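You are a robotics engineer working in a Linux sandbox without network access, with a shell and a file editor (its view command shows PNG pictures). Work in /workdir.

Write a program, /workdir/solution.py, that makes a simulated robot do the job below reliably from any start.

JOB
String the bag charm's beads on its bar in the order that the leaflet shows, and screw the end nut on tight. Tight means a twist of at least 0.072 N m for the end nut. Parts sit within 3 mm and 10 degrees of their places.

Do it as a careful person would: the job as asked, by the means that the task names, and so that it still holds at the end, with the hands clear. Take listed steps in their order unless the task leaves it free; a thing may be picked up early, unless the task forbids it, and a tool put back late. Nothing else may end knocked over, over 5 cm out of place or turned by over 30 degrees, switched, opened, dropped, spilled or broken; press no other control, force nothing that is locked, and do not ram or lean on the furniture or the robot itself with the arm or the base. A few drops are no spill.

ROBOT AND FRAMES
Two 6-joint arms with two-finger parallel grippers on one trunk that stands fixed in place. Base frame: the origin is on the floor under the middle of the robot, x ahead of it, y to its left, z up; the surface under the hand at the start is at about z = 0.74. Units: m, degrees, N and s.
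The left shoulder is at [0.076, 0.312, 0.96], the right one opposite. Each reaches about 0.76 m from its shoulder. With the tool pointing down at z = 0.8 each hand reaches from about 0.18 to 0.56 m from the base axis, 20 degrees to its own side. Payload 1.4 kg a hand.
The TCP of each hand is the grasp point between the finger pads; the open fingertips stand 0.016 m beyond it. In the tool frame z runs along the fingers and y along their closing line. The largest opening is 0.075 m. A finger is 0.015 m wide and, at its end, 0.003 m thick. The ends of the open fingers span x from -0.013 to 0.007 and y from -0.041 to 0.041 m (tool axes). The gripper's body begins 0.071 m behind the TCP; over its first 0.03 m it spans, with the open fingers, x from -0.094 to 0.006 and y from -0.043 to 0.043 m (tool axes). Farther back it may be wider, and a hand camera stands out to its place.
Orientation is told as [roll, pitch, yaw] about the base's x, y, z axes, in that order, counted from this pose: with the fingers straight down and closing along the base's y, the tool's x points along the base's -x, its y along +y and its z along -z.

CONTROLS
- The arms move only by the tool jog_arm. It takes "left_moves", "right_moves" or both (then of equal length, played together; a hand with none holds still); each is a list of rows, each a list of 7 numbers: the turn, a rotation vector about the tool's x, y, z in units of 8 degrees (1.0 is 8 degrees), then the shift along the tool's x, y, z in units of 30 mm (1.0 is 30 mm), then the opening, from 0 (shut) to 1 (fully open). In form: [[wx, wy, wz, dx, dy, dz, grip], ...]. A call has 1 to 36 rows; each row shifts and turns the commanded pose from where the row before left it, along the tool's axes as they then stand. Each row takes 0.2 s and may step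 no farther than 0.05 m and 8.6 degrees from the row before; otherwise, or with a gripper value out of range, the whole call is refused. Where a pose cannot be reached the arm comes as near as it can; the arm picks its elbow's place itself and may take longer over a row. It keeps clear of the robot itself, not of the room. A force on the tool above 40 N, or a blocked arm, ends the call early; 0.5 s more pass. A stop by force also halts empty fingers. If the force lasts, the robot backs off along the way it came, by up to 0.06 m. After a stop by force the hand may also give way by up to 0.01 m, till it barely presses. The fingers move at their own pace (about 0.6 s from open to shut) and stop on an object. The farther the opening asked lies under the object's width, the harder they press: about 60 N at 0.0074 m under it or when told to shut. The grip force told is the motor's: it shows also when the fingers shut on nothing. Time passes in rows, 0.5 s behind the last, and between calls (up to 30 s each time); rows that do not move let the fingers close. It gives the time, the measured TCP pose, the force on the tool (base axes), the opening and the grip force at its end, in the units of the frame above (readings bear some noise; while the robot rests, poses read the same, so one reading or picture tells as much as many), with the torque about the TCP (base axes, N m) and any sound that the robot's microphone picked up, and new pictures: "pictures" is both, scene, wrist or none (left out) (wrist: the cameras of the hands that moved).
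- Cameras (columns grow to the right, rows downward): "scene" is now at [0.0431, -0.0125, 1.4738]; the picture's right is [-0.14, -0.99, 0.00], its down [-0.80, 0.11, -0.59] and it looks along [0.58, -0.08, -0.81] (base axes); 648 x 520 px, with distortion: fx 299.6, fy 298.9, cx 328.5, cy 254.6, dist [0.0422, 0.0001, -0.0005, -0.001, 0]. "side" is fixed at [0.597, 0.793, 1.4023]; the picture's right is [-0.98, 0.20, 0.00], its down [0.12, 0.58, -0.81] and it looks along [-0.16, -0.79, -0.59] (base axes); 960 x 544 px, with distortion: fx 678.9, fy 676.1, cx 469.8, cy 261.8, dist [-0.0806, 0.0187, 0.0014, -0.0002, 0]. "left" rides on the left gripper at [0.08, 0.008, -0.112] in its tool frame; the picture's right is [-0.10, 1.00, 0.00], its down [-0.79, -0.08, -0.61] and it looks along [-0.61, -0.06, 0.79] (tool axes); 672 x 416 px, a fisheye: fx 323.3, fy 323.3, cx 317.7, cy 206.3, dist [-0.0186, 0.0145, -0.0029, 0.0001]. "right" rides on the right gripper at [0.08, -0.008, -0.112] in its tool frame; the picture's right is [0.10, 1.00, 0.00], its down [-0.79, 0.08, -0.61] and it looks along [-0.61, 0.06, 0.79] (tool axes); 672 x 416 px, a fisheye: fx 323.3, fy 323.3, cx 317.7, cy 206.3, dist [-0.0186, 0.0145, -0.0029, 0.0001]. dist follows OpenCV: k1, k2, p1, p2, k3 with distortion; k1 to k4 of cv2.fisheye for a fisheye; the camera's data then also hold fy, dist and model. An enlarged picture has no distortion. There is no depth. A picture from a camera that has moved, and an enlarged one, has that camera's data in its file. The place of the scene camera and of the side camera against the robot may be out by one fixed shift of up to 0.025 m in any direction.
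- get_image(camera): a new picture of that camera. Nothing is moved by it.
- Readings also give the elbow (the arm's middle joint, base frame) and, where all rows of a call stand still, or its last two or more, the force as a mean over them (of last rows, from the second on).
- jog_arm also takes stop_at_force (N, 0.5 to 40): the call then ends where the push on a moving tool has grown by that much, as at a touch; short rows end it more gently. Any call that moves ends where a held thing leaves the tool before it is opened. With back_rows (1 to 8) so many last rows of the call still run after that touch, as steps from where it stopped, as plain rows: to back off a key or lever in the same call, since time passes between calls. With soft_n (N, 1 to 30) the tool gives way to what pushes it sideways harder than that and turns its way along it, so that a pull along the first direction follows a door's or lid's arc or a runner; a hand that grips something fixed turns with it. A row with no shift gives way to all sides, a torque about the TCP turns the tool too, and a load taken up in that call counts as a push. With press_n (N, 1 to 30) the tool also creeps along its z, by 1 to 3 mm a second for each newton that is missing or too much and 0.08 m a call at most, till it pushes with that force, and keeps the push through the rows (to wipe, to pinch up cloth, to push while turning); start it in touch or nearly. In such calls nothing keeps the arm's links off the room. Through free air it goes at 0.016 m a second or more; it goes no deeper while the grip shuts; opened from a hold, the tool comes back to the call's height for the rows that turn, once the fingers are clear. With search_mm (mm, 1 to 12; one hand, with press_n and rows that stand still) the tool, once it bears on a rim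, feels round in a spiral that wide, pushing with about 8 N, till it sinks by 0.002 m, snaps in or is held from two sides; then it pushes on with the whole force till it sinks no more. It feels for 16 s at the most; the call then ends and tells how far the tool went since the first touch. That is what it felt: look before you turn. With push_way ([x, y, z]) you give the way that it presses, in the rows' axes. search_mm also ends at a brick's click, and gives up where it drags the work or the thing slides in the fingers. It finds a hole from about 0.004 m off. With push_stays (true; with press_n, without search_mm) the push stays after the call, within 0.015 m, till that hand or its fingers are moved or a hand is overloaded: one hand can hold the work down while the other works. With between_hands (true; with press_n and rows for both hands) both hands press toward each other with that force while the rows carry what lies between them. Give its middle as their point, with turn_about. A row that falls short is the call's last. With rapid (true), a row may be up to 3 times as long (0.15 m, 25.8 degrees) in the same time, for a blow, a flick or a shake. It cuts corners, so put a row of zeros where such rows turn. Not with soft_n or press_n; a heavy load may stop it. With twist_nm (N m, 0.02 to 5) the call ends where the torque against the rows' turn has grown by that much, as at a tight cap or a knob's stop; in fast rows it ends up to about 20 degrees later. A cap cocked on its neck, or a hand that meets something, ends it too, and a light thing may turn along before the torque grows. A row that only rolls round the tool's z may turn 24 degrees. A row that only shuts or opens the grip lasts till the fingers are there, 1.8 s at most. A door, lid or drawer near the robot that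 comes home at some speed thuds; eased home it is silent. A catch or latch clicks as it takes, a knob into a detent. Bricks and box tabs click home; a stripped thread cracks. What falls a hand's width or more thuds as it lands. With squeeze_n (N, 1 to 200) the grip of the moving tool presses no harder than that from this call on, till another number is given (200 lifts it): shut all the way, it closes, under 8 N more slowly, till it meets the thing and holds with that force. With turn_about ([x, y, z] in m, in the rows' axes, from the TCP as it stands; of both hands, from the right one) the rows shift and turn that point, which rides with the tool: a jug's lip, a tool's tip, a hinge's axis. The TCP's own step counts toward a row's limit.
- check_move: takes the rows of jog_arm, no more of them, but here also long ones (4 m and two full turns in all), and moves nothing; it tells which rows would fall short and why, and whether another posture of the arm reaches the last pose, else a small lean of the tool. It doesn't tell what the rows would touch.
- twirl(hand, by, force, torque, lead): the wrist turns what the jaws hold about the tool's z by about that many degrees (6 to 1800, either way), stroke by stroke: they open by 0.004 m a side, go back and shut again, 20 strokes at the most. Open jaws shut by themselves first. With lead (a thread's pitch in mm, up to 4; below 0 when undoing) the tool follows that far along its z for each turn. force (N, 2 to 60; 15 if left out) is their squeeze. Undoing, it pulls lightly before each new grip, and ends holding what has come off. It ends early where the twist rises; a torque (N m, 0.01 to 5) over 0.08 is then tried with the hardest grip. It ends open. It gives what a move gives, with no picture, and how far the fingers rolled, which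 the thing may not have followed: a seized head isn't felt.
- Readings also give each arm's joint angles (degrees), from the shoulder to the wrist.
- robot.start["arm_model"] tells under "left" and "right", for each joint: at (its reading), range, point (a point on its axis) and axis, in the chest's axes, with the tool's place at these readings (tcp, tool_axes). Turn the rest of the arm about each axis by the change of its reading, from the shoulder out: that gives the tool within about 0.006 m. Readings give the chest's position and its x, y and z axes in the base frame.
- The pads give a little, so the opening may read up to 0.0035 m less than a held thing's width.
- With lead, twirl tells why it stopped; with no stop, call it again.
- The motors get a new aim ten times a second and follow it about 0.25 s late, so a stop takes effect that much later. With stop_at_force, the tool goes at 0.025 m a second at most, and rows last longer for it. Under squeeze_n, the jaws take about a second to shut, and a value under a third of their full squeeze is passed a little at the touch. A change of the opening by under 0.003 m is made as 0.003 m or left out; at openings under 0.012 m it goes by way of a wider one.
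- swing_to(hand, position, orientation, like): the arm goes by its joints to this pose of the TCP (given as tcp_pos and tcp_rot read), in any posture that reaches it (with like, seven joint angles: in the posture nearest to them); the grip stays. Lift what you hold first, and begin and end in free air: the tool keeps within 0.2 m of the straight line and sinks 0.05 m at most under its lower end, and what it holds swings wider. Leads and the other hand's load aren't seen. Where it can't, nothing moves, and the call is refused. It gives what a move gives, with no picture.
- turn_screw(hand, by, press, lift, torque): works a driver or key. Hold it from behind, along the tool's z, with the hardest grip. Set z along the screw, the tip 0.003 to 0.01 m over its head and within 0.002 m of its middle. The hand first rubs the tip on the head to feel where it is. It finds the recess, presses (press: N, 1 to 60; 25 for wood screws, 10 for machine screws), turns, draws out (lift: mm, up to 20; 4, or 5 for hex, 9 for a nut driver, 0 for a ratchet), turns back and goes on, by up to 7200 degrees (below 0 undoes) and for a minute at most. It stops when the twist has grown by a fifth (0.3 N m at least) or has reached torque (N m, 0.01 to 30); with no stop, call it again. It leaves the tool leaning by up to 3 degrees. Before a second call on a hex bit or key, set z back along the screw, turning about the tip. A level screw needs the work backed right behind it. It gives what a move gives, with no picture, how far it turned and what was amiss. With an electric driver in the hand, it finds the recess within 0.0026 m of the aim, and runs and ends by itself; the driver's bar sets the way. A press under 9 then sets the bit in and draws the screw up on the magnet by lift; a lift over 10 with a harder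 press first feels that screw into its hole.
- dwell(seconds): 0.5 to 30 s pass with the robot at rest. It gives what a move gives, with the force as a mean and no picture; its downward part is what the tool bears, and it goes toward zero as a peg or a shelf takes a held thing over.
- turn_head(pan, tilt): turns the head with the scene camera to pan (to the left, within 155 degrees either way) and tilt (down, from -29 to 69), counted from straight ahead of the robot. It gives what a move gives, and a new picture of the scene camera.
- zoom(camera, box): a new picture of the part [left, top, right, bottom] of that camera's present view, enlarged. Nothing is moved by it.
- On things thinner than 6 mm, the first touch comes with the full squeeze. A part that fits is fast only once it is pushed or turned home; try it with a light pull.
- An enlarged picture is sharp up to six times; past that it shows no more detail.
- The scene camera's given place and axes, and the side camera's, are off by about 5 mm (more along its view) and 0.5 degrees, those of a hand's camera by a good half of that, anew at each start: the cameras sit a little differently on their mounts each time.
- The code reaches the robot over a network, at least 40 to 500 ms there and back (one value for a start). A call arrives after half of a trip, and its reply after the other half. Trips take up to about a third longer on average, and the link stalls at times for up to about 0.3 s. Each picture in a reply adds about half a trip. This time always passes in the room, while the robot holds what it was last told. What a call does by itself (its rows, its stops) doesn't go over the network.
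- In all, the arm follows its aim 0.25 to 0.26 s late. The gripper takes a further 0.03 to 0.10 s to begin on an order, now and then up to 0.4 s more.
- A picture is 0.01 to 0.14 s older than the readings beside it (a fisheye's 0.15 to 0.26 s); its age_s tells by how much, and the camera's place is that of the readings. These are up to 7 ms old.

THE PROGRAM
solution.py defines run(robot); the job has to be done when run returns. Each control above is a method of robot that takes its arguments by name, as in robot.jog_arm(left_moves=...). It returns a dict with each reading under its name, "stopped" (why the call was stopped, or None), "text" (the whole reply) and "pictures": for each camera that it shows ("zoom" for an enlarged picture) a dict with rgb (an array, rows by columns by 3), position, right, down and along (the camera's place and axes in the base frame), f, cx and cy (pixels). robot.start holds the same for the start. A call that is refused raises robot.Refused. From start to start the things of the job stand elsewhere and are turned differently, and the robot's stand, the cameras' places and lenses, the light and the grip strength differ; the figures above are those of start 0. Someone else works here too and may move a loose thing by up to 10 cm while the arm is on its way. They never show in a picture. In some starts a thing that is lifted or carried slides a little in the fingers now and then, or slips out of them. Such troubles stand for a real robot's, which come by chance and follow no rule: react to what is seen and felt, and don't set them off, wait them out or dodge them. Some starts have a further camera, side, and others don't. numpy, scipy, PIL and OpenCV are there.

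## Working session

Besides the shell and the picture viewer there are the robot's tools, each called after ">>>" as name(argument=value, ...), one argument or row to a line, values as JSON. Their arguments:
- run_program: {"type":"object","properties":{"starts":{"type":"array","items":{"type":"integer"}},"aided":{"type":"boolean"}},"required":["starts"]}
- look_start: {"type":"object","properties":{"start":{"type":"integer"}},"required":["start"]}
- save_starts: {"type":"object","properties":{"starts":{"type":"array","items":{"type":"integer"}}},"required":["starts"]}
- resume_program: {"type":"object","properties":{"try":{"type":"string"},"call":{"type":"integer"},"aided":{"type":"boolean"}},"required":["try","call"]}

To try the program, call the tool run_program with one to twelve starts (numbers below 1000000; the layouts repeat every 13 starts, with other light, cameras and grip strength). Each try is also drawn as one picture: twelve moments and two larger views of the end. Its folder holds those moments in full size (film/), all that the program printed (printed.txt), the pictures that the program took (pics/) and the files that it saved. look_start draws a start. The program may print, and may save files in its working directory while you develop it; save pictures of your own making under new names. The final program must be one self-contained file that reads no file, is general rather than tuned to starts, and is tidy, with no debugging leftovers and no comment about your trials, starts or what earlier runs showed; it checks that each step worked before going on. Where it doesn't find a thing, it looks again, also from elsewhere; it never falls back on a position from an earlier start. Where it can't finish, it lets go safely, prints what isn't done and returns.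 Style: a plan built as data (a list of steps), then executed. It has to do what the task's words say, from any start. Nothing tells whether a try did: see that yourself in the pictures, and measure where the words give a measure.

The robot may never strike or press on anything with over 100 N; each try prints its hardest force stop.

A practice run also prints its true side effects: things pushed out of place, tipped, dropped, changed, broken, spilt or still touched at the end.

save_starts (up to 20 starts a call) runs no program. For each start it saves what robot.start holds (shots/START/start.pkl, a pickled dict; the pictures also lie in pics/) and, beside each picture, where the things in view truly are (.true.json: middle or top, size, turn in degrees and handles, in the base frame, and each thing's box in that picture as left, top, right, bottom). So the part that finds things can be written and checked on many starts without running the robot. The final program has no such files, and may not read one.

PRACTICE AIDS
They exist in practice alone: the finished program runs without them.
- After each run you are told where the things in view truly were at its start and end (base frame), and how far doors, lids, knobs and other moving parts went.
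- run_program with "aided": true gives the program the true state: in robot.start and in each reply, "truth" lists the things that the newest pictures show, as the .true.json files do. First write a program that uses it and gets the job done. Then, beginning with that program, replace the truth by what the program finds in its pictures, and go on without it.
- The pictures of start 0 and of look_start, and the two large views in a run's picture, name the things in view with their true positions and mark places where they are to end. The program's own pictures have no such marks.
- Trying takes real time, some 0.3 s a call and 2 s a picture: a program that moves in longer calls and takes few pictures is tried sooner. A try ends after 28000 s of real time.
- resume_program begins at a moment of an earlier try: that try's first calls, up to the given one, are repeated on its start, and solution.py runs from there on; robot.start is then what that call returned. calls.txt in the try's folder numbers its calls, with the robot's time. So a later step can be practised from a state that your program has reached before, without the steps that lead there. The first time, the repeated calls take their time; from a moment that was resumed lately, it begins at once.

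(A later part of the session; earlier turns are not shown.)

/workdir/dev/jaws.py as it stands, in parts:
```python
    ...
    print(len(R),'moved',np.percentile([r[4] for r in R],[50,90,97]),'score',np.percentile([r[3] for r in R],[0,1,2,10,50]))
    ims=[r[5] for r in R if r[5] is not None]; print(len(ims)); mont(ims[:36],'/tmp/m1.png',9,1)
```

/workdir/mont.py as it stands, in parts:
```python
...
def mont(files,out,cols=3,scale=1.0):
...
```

>>> run_program(
  starts=[100,101,102,103,104,105,106,107,108,109,110,111],
  aided=false,
)

```text
start 100: the program ran to its end; ended at 1419 s after 864 calls; force stops 0; side effects: none; picture: runs/030_start100/film.png
truly, at the start (base frame, m): gold spacer bead middle [0.547, 0.186, 0.757], turned 6.0 degrees; teal round bead middle [0.556, -0.075, 0.748], turned 15.0 degrees; white hexagon bead middle [0.522, -0.242, 0.759], turned 18.0 degrees; pink melon bead middle [0.588, 0.113, 0.762], turned 179.0 degrees; yellow cube bead middle [0.578, 0.237, 0.76], turned 48.0 degrees; purple round bead middle [0.501, 0.246, 0.76], turned -15.0 degrees; black spacer bead middle [0.449, -0.16, 0.745], turned -90.0 degrees; end nut middle [0.571, -0.233, 0.76], turned 78.0 degrees
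truly, at the end (base frame, m): gold spacer bead middle [0.55, 0.005, 0.781], turned -33.0 degrees; teal round bead middle [0.55, 0.005, 0.794], turned -34.0 degrees; white hexagon bead middle [0.55, 0.006, 0.81], turned 69.0 degrees; pink melon bead middle [0.55, 0.006, 0.828], turned -166.0 degrees; yellow cube bead middle [0.55, 0.006, 0.847], turned -10.0 degrees; purple round bead middle [0.55, 0.005, 0.863], turned -94.0 degrees; black spacer bead middle [0.55, 0.005, 0.877], turned 1.0 degrees; end nut middle [0.55, 0.005, 0.89], turned -129.0 degrees; bead board middle [0.54, -0.165, 0.749], turned -90.0 degrees; bead board middle [0.543, 0.164, 0.749], turned -96.0 degrees; green hexagon bead middle [0.51, 0.117, 0.759], turned -96.0 degrees
The charm is finished.

start 101: the program ran to its end; ended at 1365 s after 827 calls; force stops 0; side effects: none; picture: runs/030_start101/film.png
truly, at the start (base frame, m): gold spacer bead middle [0.568, 0.232, 0.757], turned 132.0 degrees; teal round bead middle [0.503, -0.102, 0.76], turned 97.0 degrees; white hexagon bead middle [0.486, -0.209, 0.747], turned -43.0 degrees; pink melon bead middle [0.57, 0.144, 0.762], turned -39.0 degrees; yellow cube bead middle [0.553, 0.195, 0.76], turned -90.0 degrees; purple round bead middle [0.635, 0.286, 0.749], turned -121.0 degrees; black spacer bead middle [0.502, -0.025, 0.745], turned -92.0 degrees; end nut middle [0.561, -0.243, 0.748], turned 175.0 degrees
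truly, at the end (base frame, m): gold spacer bead middle [0.55, 0.055, 0.781], turned 73.0 degrees; teal round bead middle [0.55, 0.055, 0.794], turned 89.0 degrees; white hexagon bead middle [0.55, 0.056, 0.81], turned -67.0 degrees; pink melon bead middle [0.55, 0.056, 0.828], turned -92.0 degrees; yellow cube bead middle [0.549, 0.056, 0.847], turned -120.0 degrees; purple round bead middle [0.55, 0.056, 0.863], turned -12.0 degrees; black spacer bead middle [0.55, 0.056, 0.877], turned -57.0 degrees; end nut middle [0.55, 0.055, 0.89], turned -152.0 degrees; bead board middle [0.54, -0.116, 0.749], turned -90.0 degrees; bead board middle [0.524, 0.22, 0.749], turned -90.0 degrees; green hexagon bead middle [0.496, 0.171, 0.759], turned -90.0 degrees
The charm is finished.

start 102: the program ran to its end; ended at 1115 s after 686 calls; force stops 0; side effects: none; picture: runs/030_start102/film.png
truly, at the start (base frame, m): gold spacer bead middle [0.469, 0.26, 0.747], turned -96.0 degrees; teal round bead middle [0.508, -0.137, 0.76], turned -87.0 degrees; white hexagon bead middle [0.59, 0.014, 0.759], turned -170.0 degrees; pink melon bead middle [0.563, 0.357, 0.762], turned 47.0 degrees; yellow cube bead middle [0.568, 0.295, 0.76], turned 17.0 degrees; purple round bead middle [0.571, 0.179, 0.749], turned -146.0 degrees; black spacer bead middle [0.514, -0.08, 0.757], turned -79.0 degrees; end nut middle [0.53, -0.025, 0.76], turned 39.0 degrees; green hexagon bead middle [0.511, 0.242, 0.759], turned -94.0 degrees; charm bar middle [0.55, 0.105, 0.819], turned -90.0 degrees; bead board middle [0.543, 0.29, 0.749], turned -94.0 degrees; beading block middle [0.55, 0.105, 0.756], turned -90.0 degrees; red round bead middle [0.568, -0.04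, 0.76], turned -90.0 degrees
truly, at the end (base frame, m): gold spacer bead middle [0.55, 0.106, 0.781], turned -170.0 degrees; teal round bead middle [0.55, 0.106, 0.794], turned -151.0 degrees; white hexagon bead middle [0.55, 0.105, 0.81], turned 139.0 degrees; pink melon bead middle [0.55, 0.105, 0.828], turned -22.0 degrees; yellow cube bead middle [0.551, 0.105, 0.847], turned -142.0 degrees; purple round bead middle [0.549, 0.105, 0.863], turned 105.0 degrees; black spacer bead middle [0.55, 0.105, 0.877], turned -96.0 degrees; end nut middle [0.55, 0.105, 0.89], turned 163.0 degrees; green hexagon bead middle [0.511, 0.242, 0.759], turned -94.0 degrees; bead board middle [0.543, 0.29, 0.749], turned -94.0 degrees; bead board middle [0.54, -0.065, 0.749], turned -90.0 degrees
The charm is finished.

start 103: the program ran to its end; ended at 1299 s after 726 calls; force stops 0; side effects: none; picture: runs/030_start103/film.png
truly, at the start (base frame, m): gold spacer bead middle [0.54, 0.121, 0.757], turned 176.0 degrees; teal round bead middle [0.419, -0.111, 0.749], turned -88.0 degrees; white hexagon bead middle [0.463, -0.315, 0.747], turned -118.0 degrees; pink melon bead middle [0.559, 0.169, 0.762], turned -157.0 degrees; yellow cube bead middle [0.614, 0.057, 0.748], turned 102.0 degrees; purple round bead middle [0.445, 0.187, 0.748], turned 138.0 degrees; black spacer bead middle [0.548, -0.135, 0.757], turned -52.0 degrees; end nut middle [0.536, -0.179, 0.76], turned 37.0 degrees; bead board middle [0.541, -0.207, 0.749], turned -94.0 degrees; charm bar middle [0.55, -0.045, 0.819], turned -90.0 degrees; red round bead middle [0.571, -0.184, 0.76], turned -94.0 degrees; beading block middle [0.55, -0.045, 0.756], turned -90.0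 degrees; green hexagon bead middle [0.514, 0.076, 0.759], turned -92.0 degrees
truly, at the end (base frame, m): gold spacer bead middle [0.55, -0.045, 0.781], turned 153.0 degrees; teal round bead middle [0.55, -0.045, 0.794], turned 128.0 degrees; white hexagon bead middle [0.55, -0.045, 0.81], turned -69.0 degrees; pink melon bead middle [0.55, -0.045, 0.828], turned 178.0 degrees; yellow cube bead middle [0.55, -0.045, 0.847], turned -127.0 degrees; purple round bead middle [0.55, -0.045, 0.863], turned 47.0 degrees; black spacer bead middle [0.55, -0.045, 0.877], turned 107.0 degrees; end nut middle [0.55, -0.045, 0.89], turned 159.0 degrees; bead board middle [0.543, 0.125, 0.749], turned -92.0 degrees; green hexagon bead middle [0.513, 0.076, 0.759], turned -92.0 degrees; bead board middle [0.541, -0.208, 0.749], turned -94.0 degrees
The charm is finished.

start 104: the program ran to its end; ended at 1322 s after 805 calls; force stops 0; side effects: none; picture: runs/030_start104/film.png
truly, at the start (base frame, m): gold spacer bead middle [0.56, 0.209, 0.757], turned -131.0 degrees; teal round bead middle [0.568, -0.191, 0.76], turned 21.0 degrees; white hexagon bead middle [0.528, -0.19, 0.759], turned -69.0 degrees; pink melon bead middle [0.551, 0.113, 0.762], turned 86.0 degrees; yellow cube bead middle [0.581, 0.294, 0.748], turned 105.0 degrees; purple round bead middle [0.484, 0.22, 0.76], turned 172.0 degrees; black spacer bead middle [0.471, -0.129, 0.745], turned -89.0 degrees; end nut middle [0.482, -0.178, 0.76], turned -145.0 degrees
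truly, at the end (base frame, m): gold spacer bead middle [0.55, 0.004, 0.781], turned -162.0 degrees; teal round bead middle [0.55, 0.005, 0.794], turned 31.0 degrees; white hexagon bead middle [0.55, 0.005, 0.81], turned -85.0 degrees; pink melon bead middle [0.55, 0.005, 0.828], turned 76.0 degrees; yellow cube bead middle [0.55, 0.006, 0.847], turned 82.0 degrees; purple round bead middle [0.55, 0.005, 0.863], turned 77.0 degrees; black spacer bead middle [0.55, 0.005, 0.877], turned -86.0 degrees; end nut middle [0.55, 0.005, 0.89], turned -48.0 degrees; bead board middle [0.54, 0.175, 0.749], turned -90.0 degrees; bead board middle [0.54, -0.166, 0.749], turned -90.0 degrees; green hexagon bead middle [0.512, 0.125, 0.759], turned -90.0 degrees
Trying to string the purple round bead: the cameras do not agree on where the purple round bead is.
The charm is finished.

start 105: the program ran to its end; ended at 1562 s after 817 calls; force stops 0; side effects: none; picture: runs/030_start105/film.png
truly, at the start (base frame, m): gold spacer bead middle [0.542, 0.15, 0.757], turned 75.0 degrees; teal round bead middle [0.624, -0.177, 0.749], turned -33.0 degrees; white hexagon bead middle [0.592, -0.086, 0.749], turned 101.0 degrees; pink melon bead middle [0.525, 0.25, 0.762], turned 155.0 degrees; yellow cube bead middle [0.474, 0.27, 0.76], turned 86.0 degrees; purple round bead middle [0.577, 0.137, 0.76], turned -70.0 degrees; black spacer bead middle [0.469, -0.185, 0.747], turned 91.0 degrees; end nut middle [0.487, -0.021, 0.748], turned -117.0 degrees
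truly, at the end (base frame, m): gold spacer bead middle [0.55, 0.055, 0.781], turned 23.0 degrees; teal round bead middle [0.55, 0.055, 0.794], turned 43.0 degrees; white hexagon bead middle [0.55, 0.055, 0.81], turned 27.0 degrees; pink melon bead middle [0.55, 0.055, 0.828], turned 84.0 degrees; yellow cube bead middle [0.549, 0.055, 0.847], turned 51.0 degrees; purple round bead middle [0.551, 0.055, 0.863], turned 149.0 degrees; black spacer bead middle [0.55, 0.056, 0.877], turned -87.0 degrees; end nut middle [0.55, 0.055, 0.89], turned 176.0 degrees; bead board middle [0.529, -0.143, 0.749], turned -80.0 degrees; bead board middle [0.526, 0.202, 0.749], turned -90.0 degrees; red round bead middle [0.552, -0.113, 0.76], turned -80.0 degrees; green hexagon bead middle [0.498, 0.152, 0.759], turned -90.0 degrees
The charm is finished.

start 106: the program ran to its end; ended at 1484 s after 745 calls; force stops 0; side effects: none; picture: runs/030_start106/film.png
truly, at the start (base frame, m): gold spacer bead middle [0.552, 0.285, 0.757], turned 126.0 degrees; teal round bead middle [0.427, 0.01, 0.748], turned 35.0 degrees; white hexagon bead middle [0.556, -0.174, 0.747], turned -42.0 degrees; pink melon bead middle [0.583, 0.327, 0.762], turned 2.0 degrees; yellow cube bead middle [0.555, 0.222, 0.76], turned 40.0 degrees; purple round bead middle [0.468, 0.225, 0.748], turned -147.0 degrees; black spacer bead middle [0.511, 0.042, 0.745], turned 87.0 degrees; end nut middle [0.643, -0.067, 0.748], turned -97.0 degrees; green hexagon bead middle [0.511, 0.227, 0.759], turned -93.0 degrees; bead board middle [0.542, 0.275, 0.749], turned -93.0 degrees; charm bar middle [0.55, 0.105, 0.819], turned -90.0 degrees; beading block middle [0.55, 0.105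, 0.756], turned -90.0 degrees; bead board middle [0.54, -0.065, 0.749], turned -90.0 degrees; red round bead middle [0.568, -0.04, 0.76], turned -90.0 degrees
truly, at the end (base frame, m): gold spacer bead middle [0.55, 0.105, 0.781], turned 64.0 degrees; teal round bead middle [0.55, 0.105, 0.794], turned 7.0 degrees; white hexagon bead middle [0.55, 0.105, 0.81], turned -51.0 degrees; pink melon bead middle [0.55, 0.105, 0.828], turned -97.0 degrees; yellow cube bead middle [0.55, 0.105, 0.847], turned -48.0 degrees; purple round bead middle [0.55, 0.105, 0.863], turned 78.0 degrees; black spacer bead middle [0.55, 0.105, 0.877], turned 126.0 degrees; end nut middle [0.55, 0.105, 0.89], turned 121.0 degrees; bead board middle [0.54, -0.065, 0.749], turned -90.0 degrees; bead board middle [0.542, 0.275, 0.749], turned -93.0 degrees; green hexagon bead middle [0.512, 0.227, 0.759], turned -93.0 degrees
The charm is finished.

start 107: the program ran to its end; ended at 1128 s after 688 calls; force stops 0; side effects: none; picture: runs/030_start107/film.png
truly, at the start (base frame, m): gold spacer bead middle [0.524, 0.202, 0.757], turned 150.0 degrees; teal round bead middle [0.526, -0.25, 0.76], turned -66.0 degrees; white hexagon bead middle [0.49, -0.125, 0.747], turned -81.0 degrees; pink melon bead middle [0.544, 0.153, 0.762], turned -90.0 degrees; yellow cube bead middle [0.485, 0.2, 0.76], turned 99.0 degrees; purple round bead middle [0.643, 0.211, 0.748], turned -105.0 degrees; black spacer bead middle [0.589, -0.234, 0.757], turned -15.0 degrees; end nut middle [0.52, -0.29, 0.76], turned 160.0 degrees
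truly, at the end (base frame, m): gold spacer bead middle [0.55, -0.044, 0.781], turned 109.0 degrees; teal round bead middle [0.549, -0.045, 0.794], turned -62.0 degrees; white hexagon bead middle [0.55, -0.044, 0.81], turned -73.0 degrees; pink melon bead middle [0.55, -0.045, 0.828], turned -148.0 degrees; yellow cube bead middle [0.549, -0.045, 0.847], turned 74.0 degrees; purple round bead middle [0.549, -0.044, 0.863], turned 159.0 degrees; black spacer bead middle [0.549, -0.044, 0.877], turned -124.0 degrees; end nut middle [0.55, -0.045, 0.89], turned 169.0 degrees; bead board middle [0.516, 0.128, 0.749], turned -89.0 degrees; green hexagon bead middle [0.489, 0.078, 0.759], turned -89.0 degrees; bead board middle [0.544, -0.214, 0.749], turned -92.0 degrees
The charm is finished.

start 108: the program ran to its end; ended at 1389 s after 816 calls; force stops 0; side effects: none; picture: runs/030_start108/film.png
truly, at the start (base frame, m): gold spacer bead middle [0.597, 0.261, 0.747], turned -171.0 degrees; teal round bead middle [0.626, -0.115, 0.749], turned 118.0 degrees; white hexagon bead middle [0.503, 0.051, 0.759], turned 29.0 degrees; pink melon bead middle [0.525, 0.341, 0.762], turned -32.0 degrees; yellow cube bead middle [0.59, 0.327, 0.76], turned -180.0 degrees; purple round bead middle [0.584, 0.414, 0.76], turned -174.0 degrees; black spacer bead middle [0.471, -0.031, 0.745], turned 2.0 degrees; end nut middle [0.468, -0.097, 0.748], turned 150.0 degrees; bead board middle [0.535, 0.338, 0.749], turned -82.0 degrees; green hexagon bead middle [0.514, 0.285, 0.759], turned -82.0 degrees
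truly, at the end (base frame, m): gold spacer bead middle [0.55, 0.156, 0.781], turned 111.0 degrees; teal round bead middle [0.55, 0.155, 0.794], turned 34.0 degrees; white hexagon bead middle [0.55, 0.156, 0.81], turned -70.0 degrees; pink melon bead middle [0.55, 0.156, 0.828], turned -103.0 degrees; yellow cube bead middle [0.551, 0.156, 0.847], turned 43.0 degrees; purple round bead middle [0.55, 0.155, 0.863], turned 11.0 degrees; black spacer bead middle [0.55, 0.155, 0.877], turned -146.0 degrees; end nut middle [0.55, 0.155, 0.89], turned -83.0 degrees; bead board middle [0.532, 0.34, 0.749], turned -83.0 degrees; green hexagon bead middle [0.511, 0.287, 0.759], turned -83.0 degrees; bead board middle [0.54, -0.014, 0.749], turned -90.0 degrees
The charm is finished.

start 109: the program ran to its end; ended at 1444 s after 905 calls; force stops 0; side effects: none; picture: runs/030_start109/film.png
truly, at the start (base frame, m): gold spacer bead middle [0.485, 0.196, 0.757], turned 14.0 degrees; teal round bead middle [0.49, -0.222, 0.76], turned -9.0 degrees; white hexagon bead middle [0.505, -0.076, 0.759], turned 61.0 degrees; pink melon bead middle [0.592, 0.187, 0.762], turned -70.0 degrees; yellow cube bead middle [0.567, 0.28, 0.748], turned -1.0 degrees; purple round bead middle [0.415, 0.145, 0.749], turned 25.0 degrees; black spacer bead middle [0.482, -0.171, 0.757], turned -174.0 degrees; end nut middle [0.597, -0.247, 0.749], turned -107.0 degrees
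truly, at the end (base frame, m): gold spacer bead middle [0.55, 0.005, 0.781], turned -28.0 degrees; teal round bead middle [0.55, 0.006, 0.794], turned -4.0 degrees; white hexagon bead middle [0.551, 0.005, 0.81], turned 35.0 degrees; pink melon bead middle [0.551, 0.005, 0.828], turned -130.0 degrees; yellow cube bead middle [0.551, 0.005, 0.847], turned 161.0 degrees; purple round bead middle [0.55, 0.005, 0.863], turned 32.0 degrees; black spacer bead middle [0.55, 0.005, 0.877], turned -147.0 degrees; end nut middle [0.55, 0.005, 0.89], turned 50.0 degrees; bead board middle [0.544, -0.151, 0.749], turned -100.0 degrees; bead board middle [0.54, 0.175, 0.749], turned -90.0 degrees; green hexagon bead middle [0.512, 0.125, 0.759], turned -90.0 degrees
The charm is finished.

start 110: the program ran to its end; ended at 1522 s after 739 calls; force stops 0; side effects: none; picture: runs/030_start110/film.png
truly, at the start (base frame, m): gold spacer bead middle [0.53, 0.233, 0.757], turned -130.0 degrees; teal round bead middle [0.523, -0.306, 0.749], turned 95.0 degrees; white hexagon bead middle [0.489, -0.186, 0.759], turned 80.0 degrees; pink melon bead middle [0.523, 0.165, 0.762], turned 73.0 degrees; yellow cube bead middle [0.467, 0.085, 0.748], turned -102.0 degrees; purple round bead middle [0.617, 0.306, 0.749], turned 48.0 degrees; black spacer bead middle [0.499, -0.087, 0.757], turned -7.0 degrees; end nut middle [0.579, -0.09, 0.76], turned 115.0 degrees; bead board middle [0.531, -0.166, 0.749], turned -92.0 degrees; red round bead middle [0.56, -0.142, 0.76], turned -92.0 degrees; charm bar middle [0.55, 0.005, 0.819], turned -90.0 degrees; beading block middle [0.55, 0.005, 0.756], turned -90.0 degrees; green hexagon bead middle [0.51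, 0.121, 0.759], turned -91.0 degrees
truly, at the end (base frame, m): gold spacer bead middle [0.551, 0.005, 0.781], turned -172.0 degrees; teal round bead middle [0.55, 0.005, 0.794], turned -137.0 degrees; white hexagon bead middle [0.55, 0.005, 0.81], turned 109.0 degrees; pink melon bead middle [0.55, 0.005, 0.828], turned 34.0 degrees; yellow cube bead middle [0.55, 0.005, 0.847], turned -114.0 degrees; purple round bead middle [0.55, 0.005, 0.863], turned -103.0 degrees; black spacer bead middle [0.55, 0.005, 0.877], turned 56.0 degrees; end nut middle [0.55, 0.005, 0.89], turned -134.0 degrees; bead board middle [0.531, -0.166, 0.749], turned -92.0 degrees; bead board middle [0.538, 0.171, 0.749], turned -91.0 degrees; green hexagon bead middle [0.509, 0.122, 0.759], turned -91.0 degrees
The charm is finished.

start 111: the program ran to its end; ended at 1654 s after 752 calls; force stops 0; side effects: none; picture: runs/030_start111/film.png
truly, at the start (base frame, m): gold spacer bead middle [0.609, 0.068, 0.747], turned -166.0 degrees; teal round bead middle [0.495, -0.255, 0.76], turned 89.0 degrees; white hexagon bead middle [0.443, -0.155, 0.75], turned -117.0 degrees; pink melon bead middle [0.514, 0.199, 0.762], turned 20.0 degrees; yellow cube bead middle [0.548, 0.128, 0.76], turned -67.0 degrees; purple round bead middle [0.422, 0.184, 0.749], turned 68.0 degrees; black spacer bead middle [0.526, -0.173, 0.757], turned 176.0 degrees; end nut middle [0.496, -0.216, 0.76], turned -7.0 degrees; bead board middle [0.531, -0.239, 0.749], turned -95.0 degrees
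truly, at the end (base frame, m): gold spacer bead middle [0.55, -0.044, 0.781], turned 136.0 degrees; teal round bead middle [0.55, -0.045, 0.794], turned 91.0 degrees; white hexagon bead middle [0.55, -0.045, 0.81], turned -147.0 degrees; pink melon bead middle [0.55, -0.045, 0.828], turned -4.0 degrees; yellow cube bead middle [0.55, -0.045, 0.847], turned -113.0 degrees; purple round bead middle [0.55, -0.045, 0.863], turned -23.0 degrees; black spacer bead middle [0.551, -0.045, 0.877], turned -96.0 degrees; end nut middle [0.55, -0.045, 0.89], turned 110.0 degrees; bead board middle [0.531, -0.239, 0.749], turned -95.0 degrees; bead board middle [0.538, 0.125, 0.749], turned -91.0 degrees; red round bead middle [0.561, -0.216, 0.76], turned -95.0 degrees; green hexagon bead middle [0.51, 0.076, 0.759], turned -91.0 degrees
Trying to string the teal round bead: the teal round bead is not on the bar.
The charm is finished.
```

View /workdir/runs/030_start111/film.png

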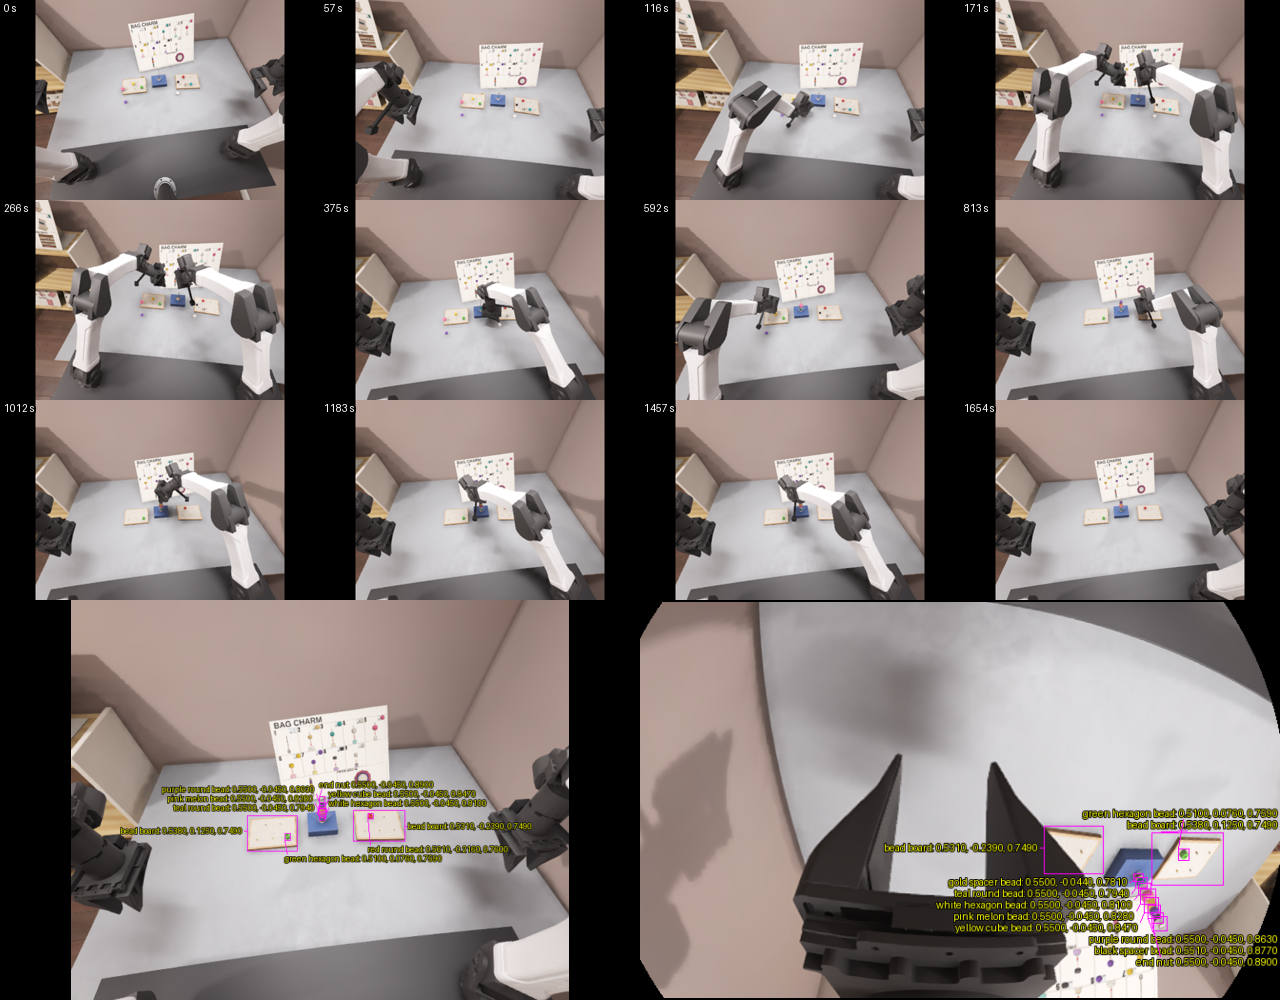

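```bash
cd /workdir && ls runs/030_start111 runs/030_start111/film | head -40; ls runs/030_start111/pics | wc -l; tail -45 runs/030_start111/calls.txt | cut -c1-260; cat runs/030_start111/printed.txt
```

```text
runs/030_start111:
calls.txt
film
film.png
pics
printed.txt
solution.py

runs/030_start111/film:
00_0s.png
01_57s.png
02_116s.png
03_171s.png
04_266s.png
05_375s.png
06_592s.png
07_813s.png
08_1012s.png
09_1183s.png
10_1457s.png
11_1654s.png
608
708 1562.7 s jog_arm
709 1563.3 s zoom
710 1565.3 s jog_arm
711 1567.2 s jog_arm
712 1570.6 s jog_arm
713 1572.2 s jog_arm
714 1572.8 s zoom
715 1577.3 s jog_arm
716 1579.2 s jog_arm
717 1579.7 s zoom
718 1582.0 s jog_arm
719 1583.9 s jog_arm
720 1584.4 s zoom
721 1586.6 s jog_arm
722 1588.5 s jog_arm
723 1591.9 s jog_arm
724 1593.5 s jog_arm
725 1594.1 s zoom
726 1598.8 s jog_arm
727 1600.7 s jog_arm
728 1601.3 s zoom
729 1603.4 s jog_arm
730 1605.4 s jog_arm
731 1608.8 s jog_arm
732 1610.4 s jog_arm
733 1611.0 s zoom
734 1615.5 s jog_arm
735 1617.3 s jog_arm
736 1617.8 s zoom
737 1620.2 s jog_arm
738 1622.0 s jog_arm
739 1625.4 s jog_arm
740 1627.0 s jog_arm
741 1627.6 s zoom
742 1632.1 s jog_arm
743 1633.9 s jog_arm
744 1634.5 s zoom
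745 1636.6 s jog_arm
746 1638.4 s jog_arm
747 1641.8 s jog_arm
748 1643.4 s jog_arm
749 1644.0 s zoom
750 1645.8 s jog_arm
751 1648.3 s jog_arm
752 1653.6 s jog_arm
Trying to string the teal round bead: the teal round bead is not on the bar.
The charm is finished.
```

```bash
cd /workdir && ls runs/030_start111/pics | grep png | sed -n 1,130p | tr '\n' ' '; echo; sed -n 60,215p runs/030_start111/calls.txt | awk '{printf "%s:%s:%s ", $1,$2,substr($4,1,4)}'; cat mont.py
```

```text
000_left.png 000_right.png 000_scene.png 000_side.png 003_scene.png 004_zoom.png 007_zoom.png 009_zoom.png 012_zoom.png 015_zoom.png 019_zoom.png 020_zoom.png 021_zoom.png 023_zoom.png 024_zoom.png 026_zoom.png 027_zoom.png 028_zoom.png 029_zoom.png 031_zoom.png 034_zoom.png 037_zoom.png 039_zoom.png 042_zoom.png 047_zoom.png 063_zoom.png 065_zoom.png 068_zoom.png 072_zoom.png 075_zoom.png 076_zoom.png 080_zoom.png 081_zoom.png 082_zoom.png 084_zoom.png 086_zoom.png 087_zoom.png 090_zoom.png 091_zoom.png 093_zoom.png 094_zoom.png 097_zoom.png 098_zoom.png 104_zoom.png 107_zoom.png 109_zoom.png 111_zoom.png 113_zoom.png 118_zoom.png 121_zoom.png 122_zoom.png 125_zoom.png 127_zoom.png 128_zoom.png 129_zoom.png 131_zoom.png 132_zoom.png 134_zoom.png 136_zoom.png 138_zoom.png 139_zoom.png 141_zoom.png 142_zoom.png 148_zoom.png 151_zoom.png 155_scene.png 156_zoom.png 157_zoom.png 159_zoom.png 160_zoom.png 161_zoom.png 162_zoom.png 163_zoom.png 164_zoom.png 165_zoom.png 167_zoom.png 168_zoom.png 169_zoom.png 171_zoom.png 173_zoom.png 176_zoom.png 178_zoom.png 180_zoom.png 184_zoom.png 198_zoom.png 200_zoom.png 202_zoom.png 206_zoom.png 208_zoom.png 209_zoom.png 213_zoom.png 214_zoom.png 215_zoom.png 216_zoom.png 218_zoom.png 219_zoom.png 221_zoom.png 222_zoom.png 225_zoom.png 226_zoom.png 228_zoom.png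 229_zoom.png 231_zoom.png 232_zoom.png 234_zoom.png 235_zoom.png 241_zoom.png 243_zoom.png 245_zoom.png 247_zoom.png 249_zoom.png 254_zoom.png 256_zoom.png 257_zoom.png 260_zoom.png 261_zoom.png 262_zoom.png 263_zoom.png 265_zoom.png 266_zoom.png 269_zoom.png 270_zoom.png 272_zoom.png 273_zoom.png 275_zoom.png 276_zoom.png 281_zoom.png 284_zoom.png 286_zoom.png 288_zoom.png 
60:161.0:jog_ 61:167.8:jog_ 62:168.3:zoom 63:169.4:zoom 64:170.7:zoom 65:171.5:zoom 66:175.8:jog_ 67:176.3:zoom 68:177.1:zoom 69:181.6:jog_ 70:182.1:zoom 71:182.9:zoom 72:187.0:jog_ 73:187.6:zoom 74:188.3:zoom 75:192.9:jog_ 76:193.4:zoom 77:194.2:zoom 78:196.6:jog_ 79:199.0:jog_ 80:204.4:jog_ 81:209.3:jog_ 82:209.9:zoom 83:215.2:jog_ 84:215.7:zoom 85:219.4:jog_ 86:219.9:zoom 87:222.9:jog_ 88:223.5:zoom 89:226.1:jog_ 90:226.6:zoom 91:228.3:jog_ 92:230.5:jog_ 93:233.4:jog_ 94:234.0:zoom 95:239.4:jog_ 96:240.0:zoom 97:240.8:zoom 98:244.6:jog_ 99:251.6:jog_ 100:252.2:zoom 101:253.2:zoom 102:254.5:zoom 103:255.3:zoom 104:259.6:jog_ 105:260.1:zoom 106:261.0:zoom 107:265.3:jog_ 108:265.8:zoom 109:266.7:zoom 110:271.2:jog_ 111:271.7:zoom 112:272.6:zoom 113:276.0:jog_ 114:276.6:zoom 115:277.3:zoom 116:279.6:jog_ 117:282.0:jog_ 118:287.6:jog_ 119:293.0:jog_ 120:293.5:zoom 121:299.7:jog_ 122:300.3:zoom 123:302.3:jog_ 124:304.8:jog_ 125:309.0:jog_ 126:310.8:turn 127:311.6:zoom 128:332.4:zoom 129:334.4:zoom 130:338.3:zoom 131:341.9:zoom 132:344.9:zoom 133:346.2:zoom 134:347.6:zoom 135:350.3:zoom 136:352.2:zoom 137:353.8:zoom 138:354.9:zoom 139:361.2:jog_ 140:361.8:zoom 141:367.8:jog_ 142:368.4:zoom 143:375.2:jog_ 144:375.7:zoom 145:380.2:jog_ 146:380.8:zoom 147:383.5:jog_ 148:384.1:zoom 149:385.8:jog_ 150:388.1:jog_ 151:390.9:jog_ 152:391.4:zoom 153:399.3:jog_ 154:401.2:jog_ 155:403.1:jog_ 156:404.9:jog_ 157:406.7:jog_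 158:408.6:jog_ 159:410.5:jog_ 160:412.5:jog_ 161:414.9:jog_ 162:418.9:jog_ 163:425.8:jog_ 164:426.3:zoom 165:430.4:jog_ 166:431.0:zoom 167:433.5:jog_ 168:434.0:zoom 169:435.8:jog_ 170:438.1:jog_ 171:441.1:jog_ 172:441.6:zoom 173:447.0:jog_ 174:447.5:zoom 175:448.4:zoom 176:452.2:jog_ 177:457.3:jog_ 178:457.9:zoom 179:458.9:zoom 180:460.2:zoom 181:461.0:zoom 182:465.1:jog_ 183:465.7:zoom 184:466.4:zoom 185:470.6:jog_ 186:471.2:zoom 187:472.0:zoom 188:476.2:jog_ 189:476.7:zoom 190:477.5:zoom 191:481.6:jog_ 192:482.2:zoom 193:483.1:zoom 194:487.4:jog_ 195:487.9:zoom 196:488.8:zoom 197:492.1:jog_ 198:492.6:zoom 199:493.4:zoom 200:495.7:jog_ 201:498.1:jog_ 202:502.5:jog_ 203:506.0:jog_ 204:506.6:zoom 205:512.0:jog_ 206:512.5:zoom 207:516.2:jog_ 208:516.9:zoom 209:519.8:jog_ 210:520.4:zoom 211:523.2:jog_ 212:523.7:zoom 213:525.5:jog_ 214:527.9:jog_ 215:530.8:jog_ import cv2,numpy as np,sys
def mont(files,out,cols=3,scale=1.0):
    ims=[cv2.imread(f) if isinstance(f,str) else f for f in files]
    ims=[cv2.resize(i,None,fx=scale,fy=scale,interpolation=cv2.INTER_AREA if scale<1 else cv2.INTER_CUBIC) for i in ims]
    for i,f in zip(ims,files):
        if isinstance(f,str): cv2.putText(i,f.split('/')[-1][:-4],(4,14),cv2.FONT_HERSHEY_SIMPLEX,0.45,(0,0,255),1)
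    h=max(i.shape[0] for i in ims); w=max(i.shape[1] for i in ims)
    rows=(len(ims)+cols-1)//cols
    M=np.zeros((rows*h,cols*w,3),np.uint8)
    for k,i in enumerate(ims):
        M[k//cols*h:k//cols*h+i.shape[0],k%cols*w:k%cols*w+i.shape[1]]=i
    cv2.imwrite(out,M)
if __name__=='__main__':
    mont(sys.argv[4:],sys.argv[1],int(sys.argv[2]),float(sys.argv[3]))
```

```bash
cd /workdir && python - <<'E'
import cv2
from mont import mont
d='runs/030_start111/pics/'
n=[121,122,127,128,129,131,132,134,136,138,139,141,142,148,151,171]
ims=[]
for k in n:
    im=cv2.imread(f'{d}{k:03d}_zoom.png'); s=320/max(im.shape[:2]); im=cv2.resize(im,None,fx=s,fy=s,interpolation=cv2.INTER_AREA)
    cv2.putText(im,str(k),(4,16),cv2.FONT_HERSHEY_SIMPLEX,0.55,(0,0,255),2); ims.append(im)
mont(ims,'/tmp/m1.png',4)
E
```

```text
(no output)
```

View /tmp/m1.png

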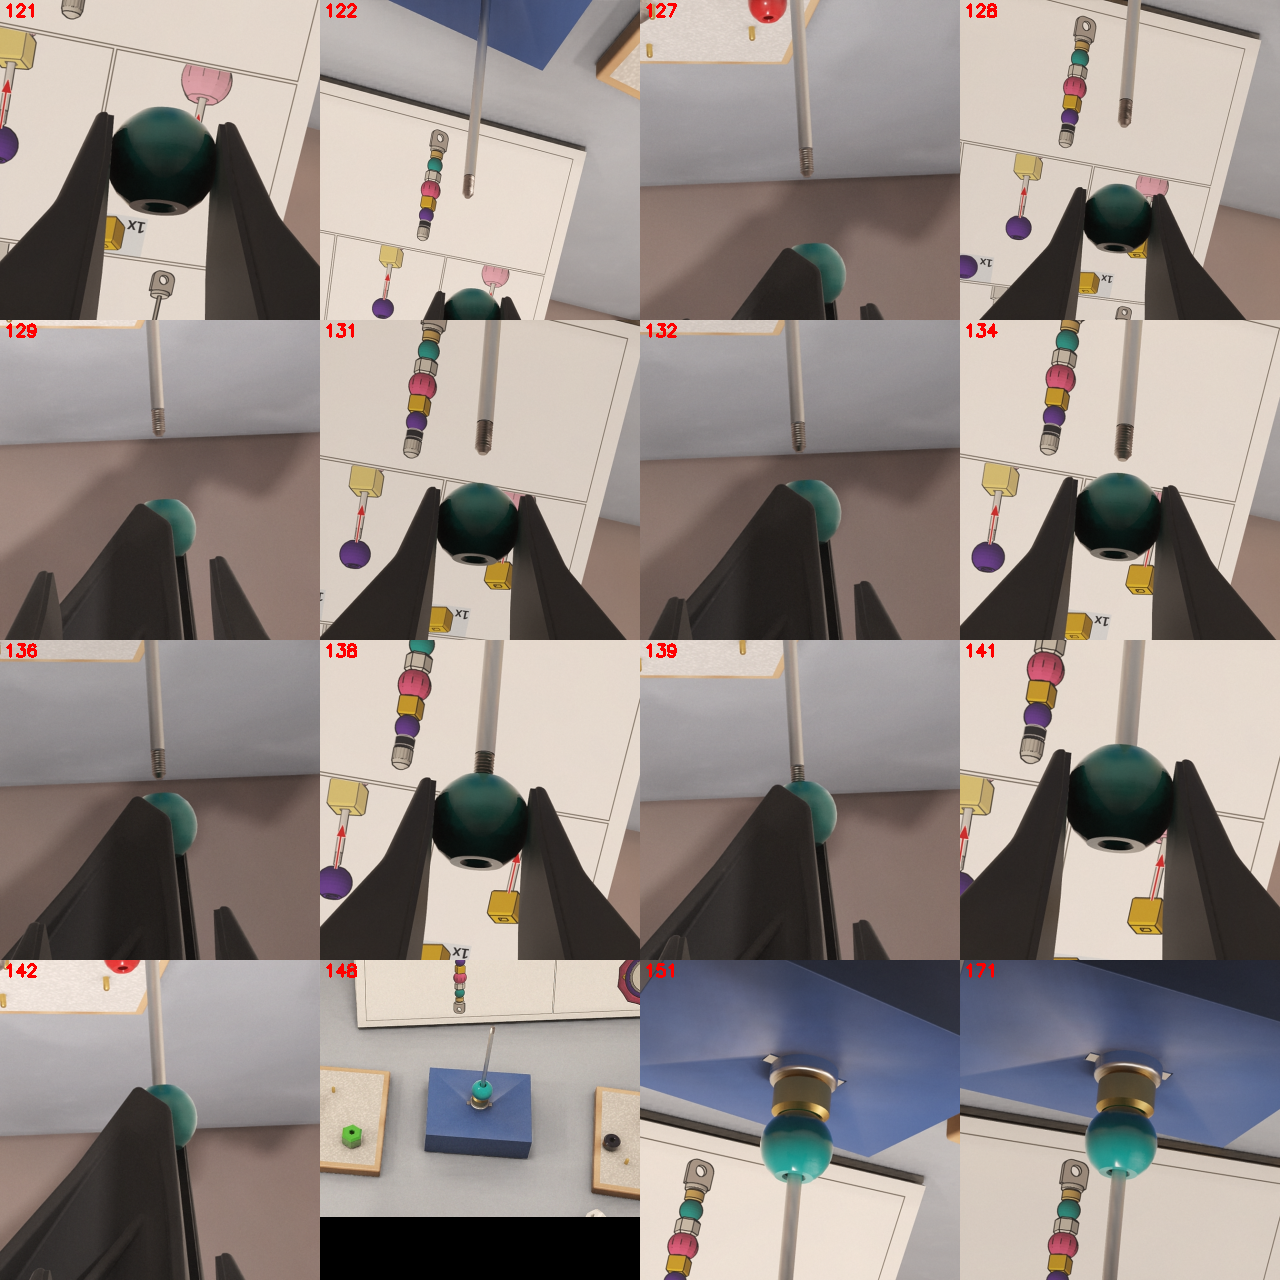

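```bash
cd /workdir && cat runs/030_start111/pics/148_zoom.json; echo; cat runs/030_start111/pics/151_zoom.json; echo; ls runs/030_start111/pics | grep -E "^(14[89]|15[0-9]|16[0-9]|17[01])_.*png" | tr '\n' ' '; ls dev; grep -n "teal" runs/029_start69/log.txt | head -30
```

```text
{"position": [0.0422, 0.0078, 1.4724], "right": [0.0879, -0.9961, 0.0], "down": [-0.815, -0.0719, -0.575], "along": [0.5728, 0.0506, -0.8182], "f": 1828.6, "cx": 92.4, "cy": 271.1, "age_s": 0.013}
{"position": [0.3764, -0.1399, 0.8741], "right": [-0.5262, 0.8474, -0.0705], "down": [0.0738, 0.128, 0.989], "along": [0.8471, 0.5152, -0.1299], "f": 1619.1, "cx": 328.6, "cy": 763.7, "age_s": 0.205}
148_zoom.png 151_zoom.png 155_scene.png 156_zoom.png 157_zoom.png 159_zoom.png 160_zoom.png 161_zoom.png 162_zoom.png 163_zoom.png 164_zoom.png 165_zoom.png 167_zoom.png 168_zoom.png 169_zoom.png 171_zoom.png aided.py
base.py
data.py
ed.py
exp1.py
exp10.py
exp11.py
exp12.py
exp2.py
exp3.py
exp4.py
exp5.py
exp6.py
exp7.py
exp8.py
exp9.py
jaws.py
kin.py
lab.py
nuts.pkl
prelude.py
sides.py
sideview.py
tips.py
wide.py
80:===== teal round bead
164:!! the teal round bead is not on the bar
188:!! the teal round bead was not found
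```

```bash
cd /workdir && sed -n 140,200p runs/029_start69/log.txt | cut -c1-220; cat dev/prelude.py | head -120
```

```text
  gauge [ 1.  -0.7  8. ] [-0.7 -0.8] T[551, 154, 906]|2 d-0.9 
   77 hold 31/0.54 [ 2.4 -0.4 11.2] [-0.   0.1  1. ] 17.6
   78 jaws 47/0.58 [-0.1 -0.6 -0.3] [-1.2  0.7  0.1]
   79 side 12/0.70 -0.75 0.6
   80 bar 56/0.72 [-0.6  1.6  0.7]
   81 bar 59/0.76 [0.  0.1 0. ]
  gauge [-1.1  0.2  3.4] [-1.   0.1] T[549, 155, 901]|2 d-0.9 
   82 hold 31/0.56 [ 2.8 -0.2  9.7] [-0.   0.1  1. ] 17.6
   83 jaws 43/0.55 [1.1 1.  0.1] [-2.3  0.5 -1.1]
   84 side 12/0.69 -0.42 0.11
   85 bar 55/0.68 [ 0.1 -0.8  0. ]
   86 bar 53/0.63 [ 0.  0. -0.]
  gauge [-0.3  0.8  5.4] [-1.5 -0.8] T[549, 156, 903]|2 d-1.0 
   87 hold 31/0.55 [ 2.  -0.3 11.4] [-0.   0.1  1. ] 17.6
   88 jaws 47/0.58 [-0.1 -0.3  0.1] [-1.2  0.6  0.1]
   89 side 11/0.66 -0.95 0.36
  gauge [-0.   1.2 -4. ] [-0.2  0.7] T[550, 156, 893]|2 d-0.1 
   90 hold 32/0.55 [ 2.3 -0.1 11.4] [-0.   0.1  1. ] 17.6
   91 jaws 44/0.56 [ 0.2 -0.1  0.2] [-0.9  0.4 -0. ]
   92 side 12/0.71 -0.95 0.47
  gauge [  0.2   1.2 -10.6] [-1.   0.2] T[551, 156, 887]|2 d1.0 
   93 stack 8/0.37 [ 0.9 -2.2 -0.8] 0
   94 rec 18/0.55 True
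 peered [-0.2 -0.8 10.7] 50.43
!! the teal round bead is not on the bar
regroup [ 4.2 -2.8 -0. ] 2 2
survey bla40 pin38 gre34 yel30 whi29 pur21 red20 end19 bla15 bla12 whi11 whi11 whi11 bla10 bla10 bla9
   95 stack 12/0.39 [ 3.9 -3.3  0.5] 0
   96 rec 17/0.59 True
 peered [-4.  -0.5 11.3] 73.55
survey bla42 pin40 gre34 whi31 yel30 pur26 end21 red20 end17 bla15 bla14 whi13 whi12 end12 whi12 bla12
survey bla42 pin40 gre34 whi31 yel30 pur26 end21 red20 end17 bla15 bla14 whi13 whi12 end12 whi12 bla12
survey bla42 pin40 gre34 whi31 yel30 pur26 end21 red20 end17 bla15 bla14 whi13 whi12 end12 whi12 bla12
survey bla42 pin40 gre34 whi31 yel30 pur26 end21 red20 end17 bla15 bla14 whi13 whi12 end12 whi12 bla12
survey bla42 pin40 gre34 whi31 yel30 pur26 end21 red20 end17 bla15 bla14 whi13 whi12 end12 whi12 bla12
survey bla42 pin40 gre34 whi31 yel30 pur26 end21 red20 end17 bla15 bla14 whi13 whi12 end12 whi12 bla12
survey bla42 pin40 gre34 whi31 yel30 pur26 end21 red20 end17 bla15 bla14 whi13 whi12 end12 whi12 bla12
survey bla42 pin40 gre34 whi31 yel30 pur26 end21 red20 end17 bla15 bla14 whi13 whi12 end12 whi12 bla12
survey bla42 pin40 gre34 whi31 yel30 pur26 end21 red20 end17 bla15 bla14 whi13 whi12 end12 whi12 bla12
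survey bla42 pin40 gre34 whi31 yel30 pur26 end21 red20 end17 bla15 bla14 whi13 whi12 end12 whi12 bla12
tight route -9.34
survey bla42 pin40 gre34 whi31 yel30 pur26 end21 red20 end17 bla15 bla14 whi13 whi12 end12 whi12 bla12
survey bla42 pin40 gre34 whi31 yel30 pur26 end21 red20 end17 bla15 bla14 whi13 whi12 end12 whi12 bla12
survey bla42 pin40 gre34 whi31 yel30 pur26 end21 red20 end17 bla15 bla14 whi13 whi12 end12 whi12 bla12
survey bla42 pin40 gre34 whi31 yel30 pur26 end21 red20 end17 bla15 bla14 whi13 whi12 end12 whi12 bla12
survey bla42 pin40 gre34 whi31 yel30 pur26 end21 red20 end17 bla15 bla14 whi13 whi12 end12 whi12 bla12
survey bla42 pin40 gre34 whi31 yel30 pur26 end21 red20 end17 bla15 bla14 whi13 whi12 end12 whi12 bla12
survey bla42 pin40 gre34 whi31 yel30 pur26 end21 red20 end17 bla15 bla14 whi13 whi12 end12 whi12 bla12
!! the teal round bead was not found
regroup [-1.5  0.6 -0. ] 1 2
survey bla39 pin37 whi33 yel28 gre28 pur25 end20 red17 bla16 bla12 whi11 whi11 whi11 whi11 end11 bla11
   97 stack 5/0.37 [ 0.8  0.6 -0.9] 0
   98 rec 33/0.64 True
 peered [-3.2  1.5 12.7] 3.55
  now T[550, 156, 794]|0
===== white hexagon bead
 grasp left 0 40 0 0 0.28 True
   99 rec 79/0.87 True
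 seen [-2.7 -8.8  6.6] 4.98 T[503, 51, 759]|0
 grasp left 0 40 0 0 -1.22 True
   100 fol 72/0.81 [-0.5  1.7 -1. ]
import pickle as _pk
np.set_printoptions(precision=1, suppress=True, linewidth=200)
_T = {}; _IM = []; _LOG = open('log.txt', 'w')
def _f(a): return f'{a:.2f}'.rstrip('0').rstrip('.') if isinstance(a, (float, np.floating)) else str(a)
_JOB = ['']
def log(*a):
    if a[0] == '=====': _JOB[0] = a[1]
    print(*map(_f, a), file=_LOG, flush=True)
_Z = [0]; _META = []
def keep(reply):
    _Z[0] += 'zoom' in reply.get('pictures', {})
    for t in reply.get('truth') or []: _T[t['name']] = t
def heard(reply):
    for l in reply['text'].split('\n'):
        if 'sound' in l or 'thud' in l or 'crack' in l or 'click' in l: log('  HEARD', l[:80], [k for k in reply if 'sound' in k or 'hear' in k])
def truly(kind):
    t = _T.get(kind.name)
    return t and f"T{(np.array(t['centre']) * 1e3).round().astype(int).tolist()}|{t['tilt']:.0f}"
def tell(kind):
    if _T: keep(_ROBOT.get_image(camera='scene')); log('  now', truly(kind), *([f"yaw {_T['end nut']['yaw']:.0f} {_T['black spacer bead']['yaw']:.0f} {_T.get('charm bar', {}).get('yaw', 0):.0f}"] if kind is END_NUT else []))
def show(tag, view, shape, fit, *more):
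    log(f'   {len(_IM)} {tag} {fit.score:.0f}/{fit.outline:.2f}', *more)
    size = 200; half = 0.015 if tag == 'bar' else 0.02
    if not hasattr(view, 'n'): view.n = _Z[0] - 1
    _META.append(dict(tag=tag, n=view.n, cam=(view.camera.p, view.camera.R), p=fit.pose.p, R=fit.pose.R, score=fit.score, job=_JOB[0]))
    P = Patch(view, fit.pose.p - (0.006 * UP if tag == 'bar' else 0), half, size / 2 / (half / MM))
    I = (255 * (np.clip(P.rgb, 0, 255) / 255.) ** 0.7).astype(np.uint8)[..., ::-1].copy()
    pts, n, l, w, o = shape.trace(P.camera.inverse() @ fit.pose)
    for u, oo in zip(P.pixel(pts), o): cv2.circle(I, (int(round(u[0])), int(round(u[1]))), 0, (0, 255, 0) if oo else (0, 0, 255), -1)
    cv2.putText(I, f'{len(_IM)} {tag} {fit.score:.0f}/{fit.outline:.2f}', (2, 12), cv2.FONT_HERSHEY_SIMPLEX, 0.42, (255, 255, 0), 1)
    _IM.append(cv2.imencode('.jpg', I, [cv2.IMWRITE_JPEG_QUALITY, 92])[1].tobytes())
_run = run
def run(robot):
    global _ROBOT
    _ROBOT = robot; keep(robot.start)
    try: _run(robot)
    except Exception:
        import traceback; print(traceback.format_exc()[-900:]); log(traceback.format_exc()[-1500:])
    finally: _pk.dump(_IM, open('ims.pkl', 'wb')); _pk.dump(_META, open('meta.pkl', 'wb'))
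```

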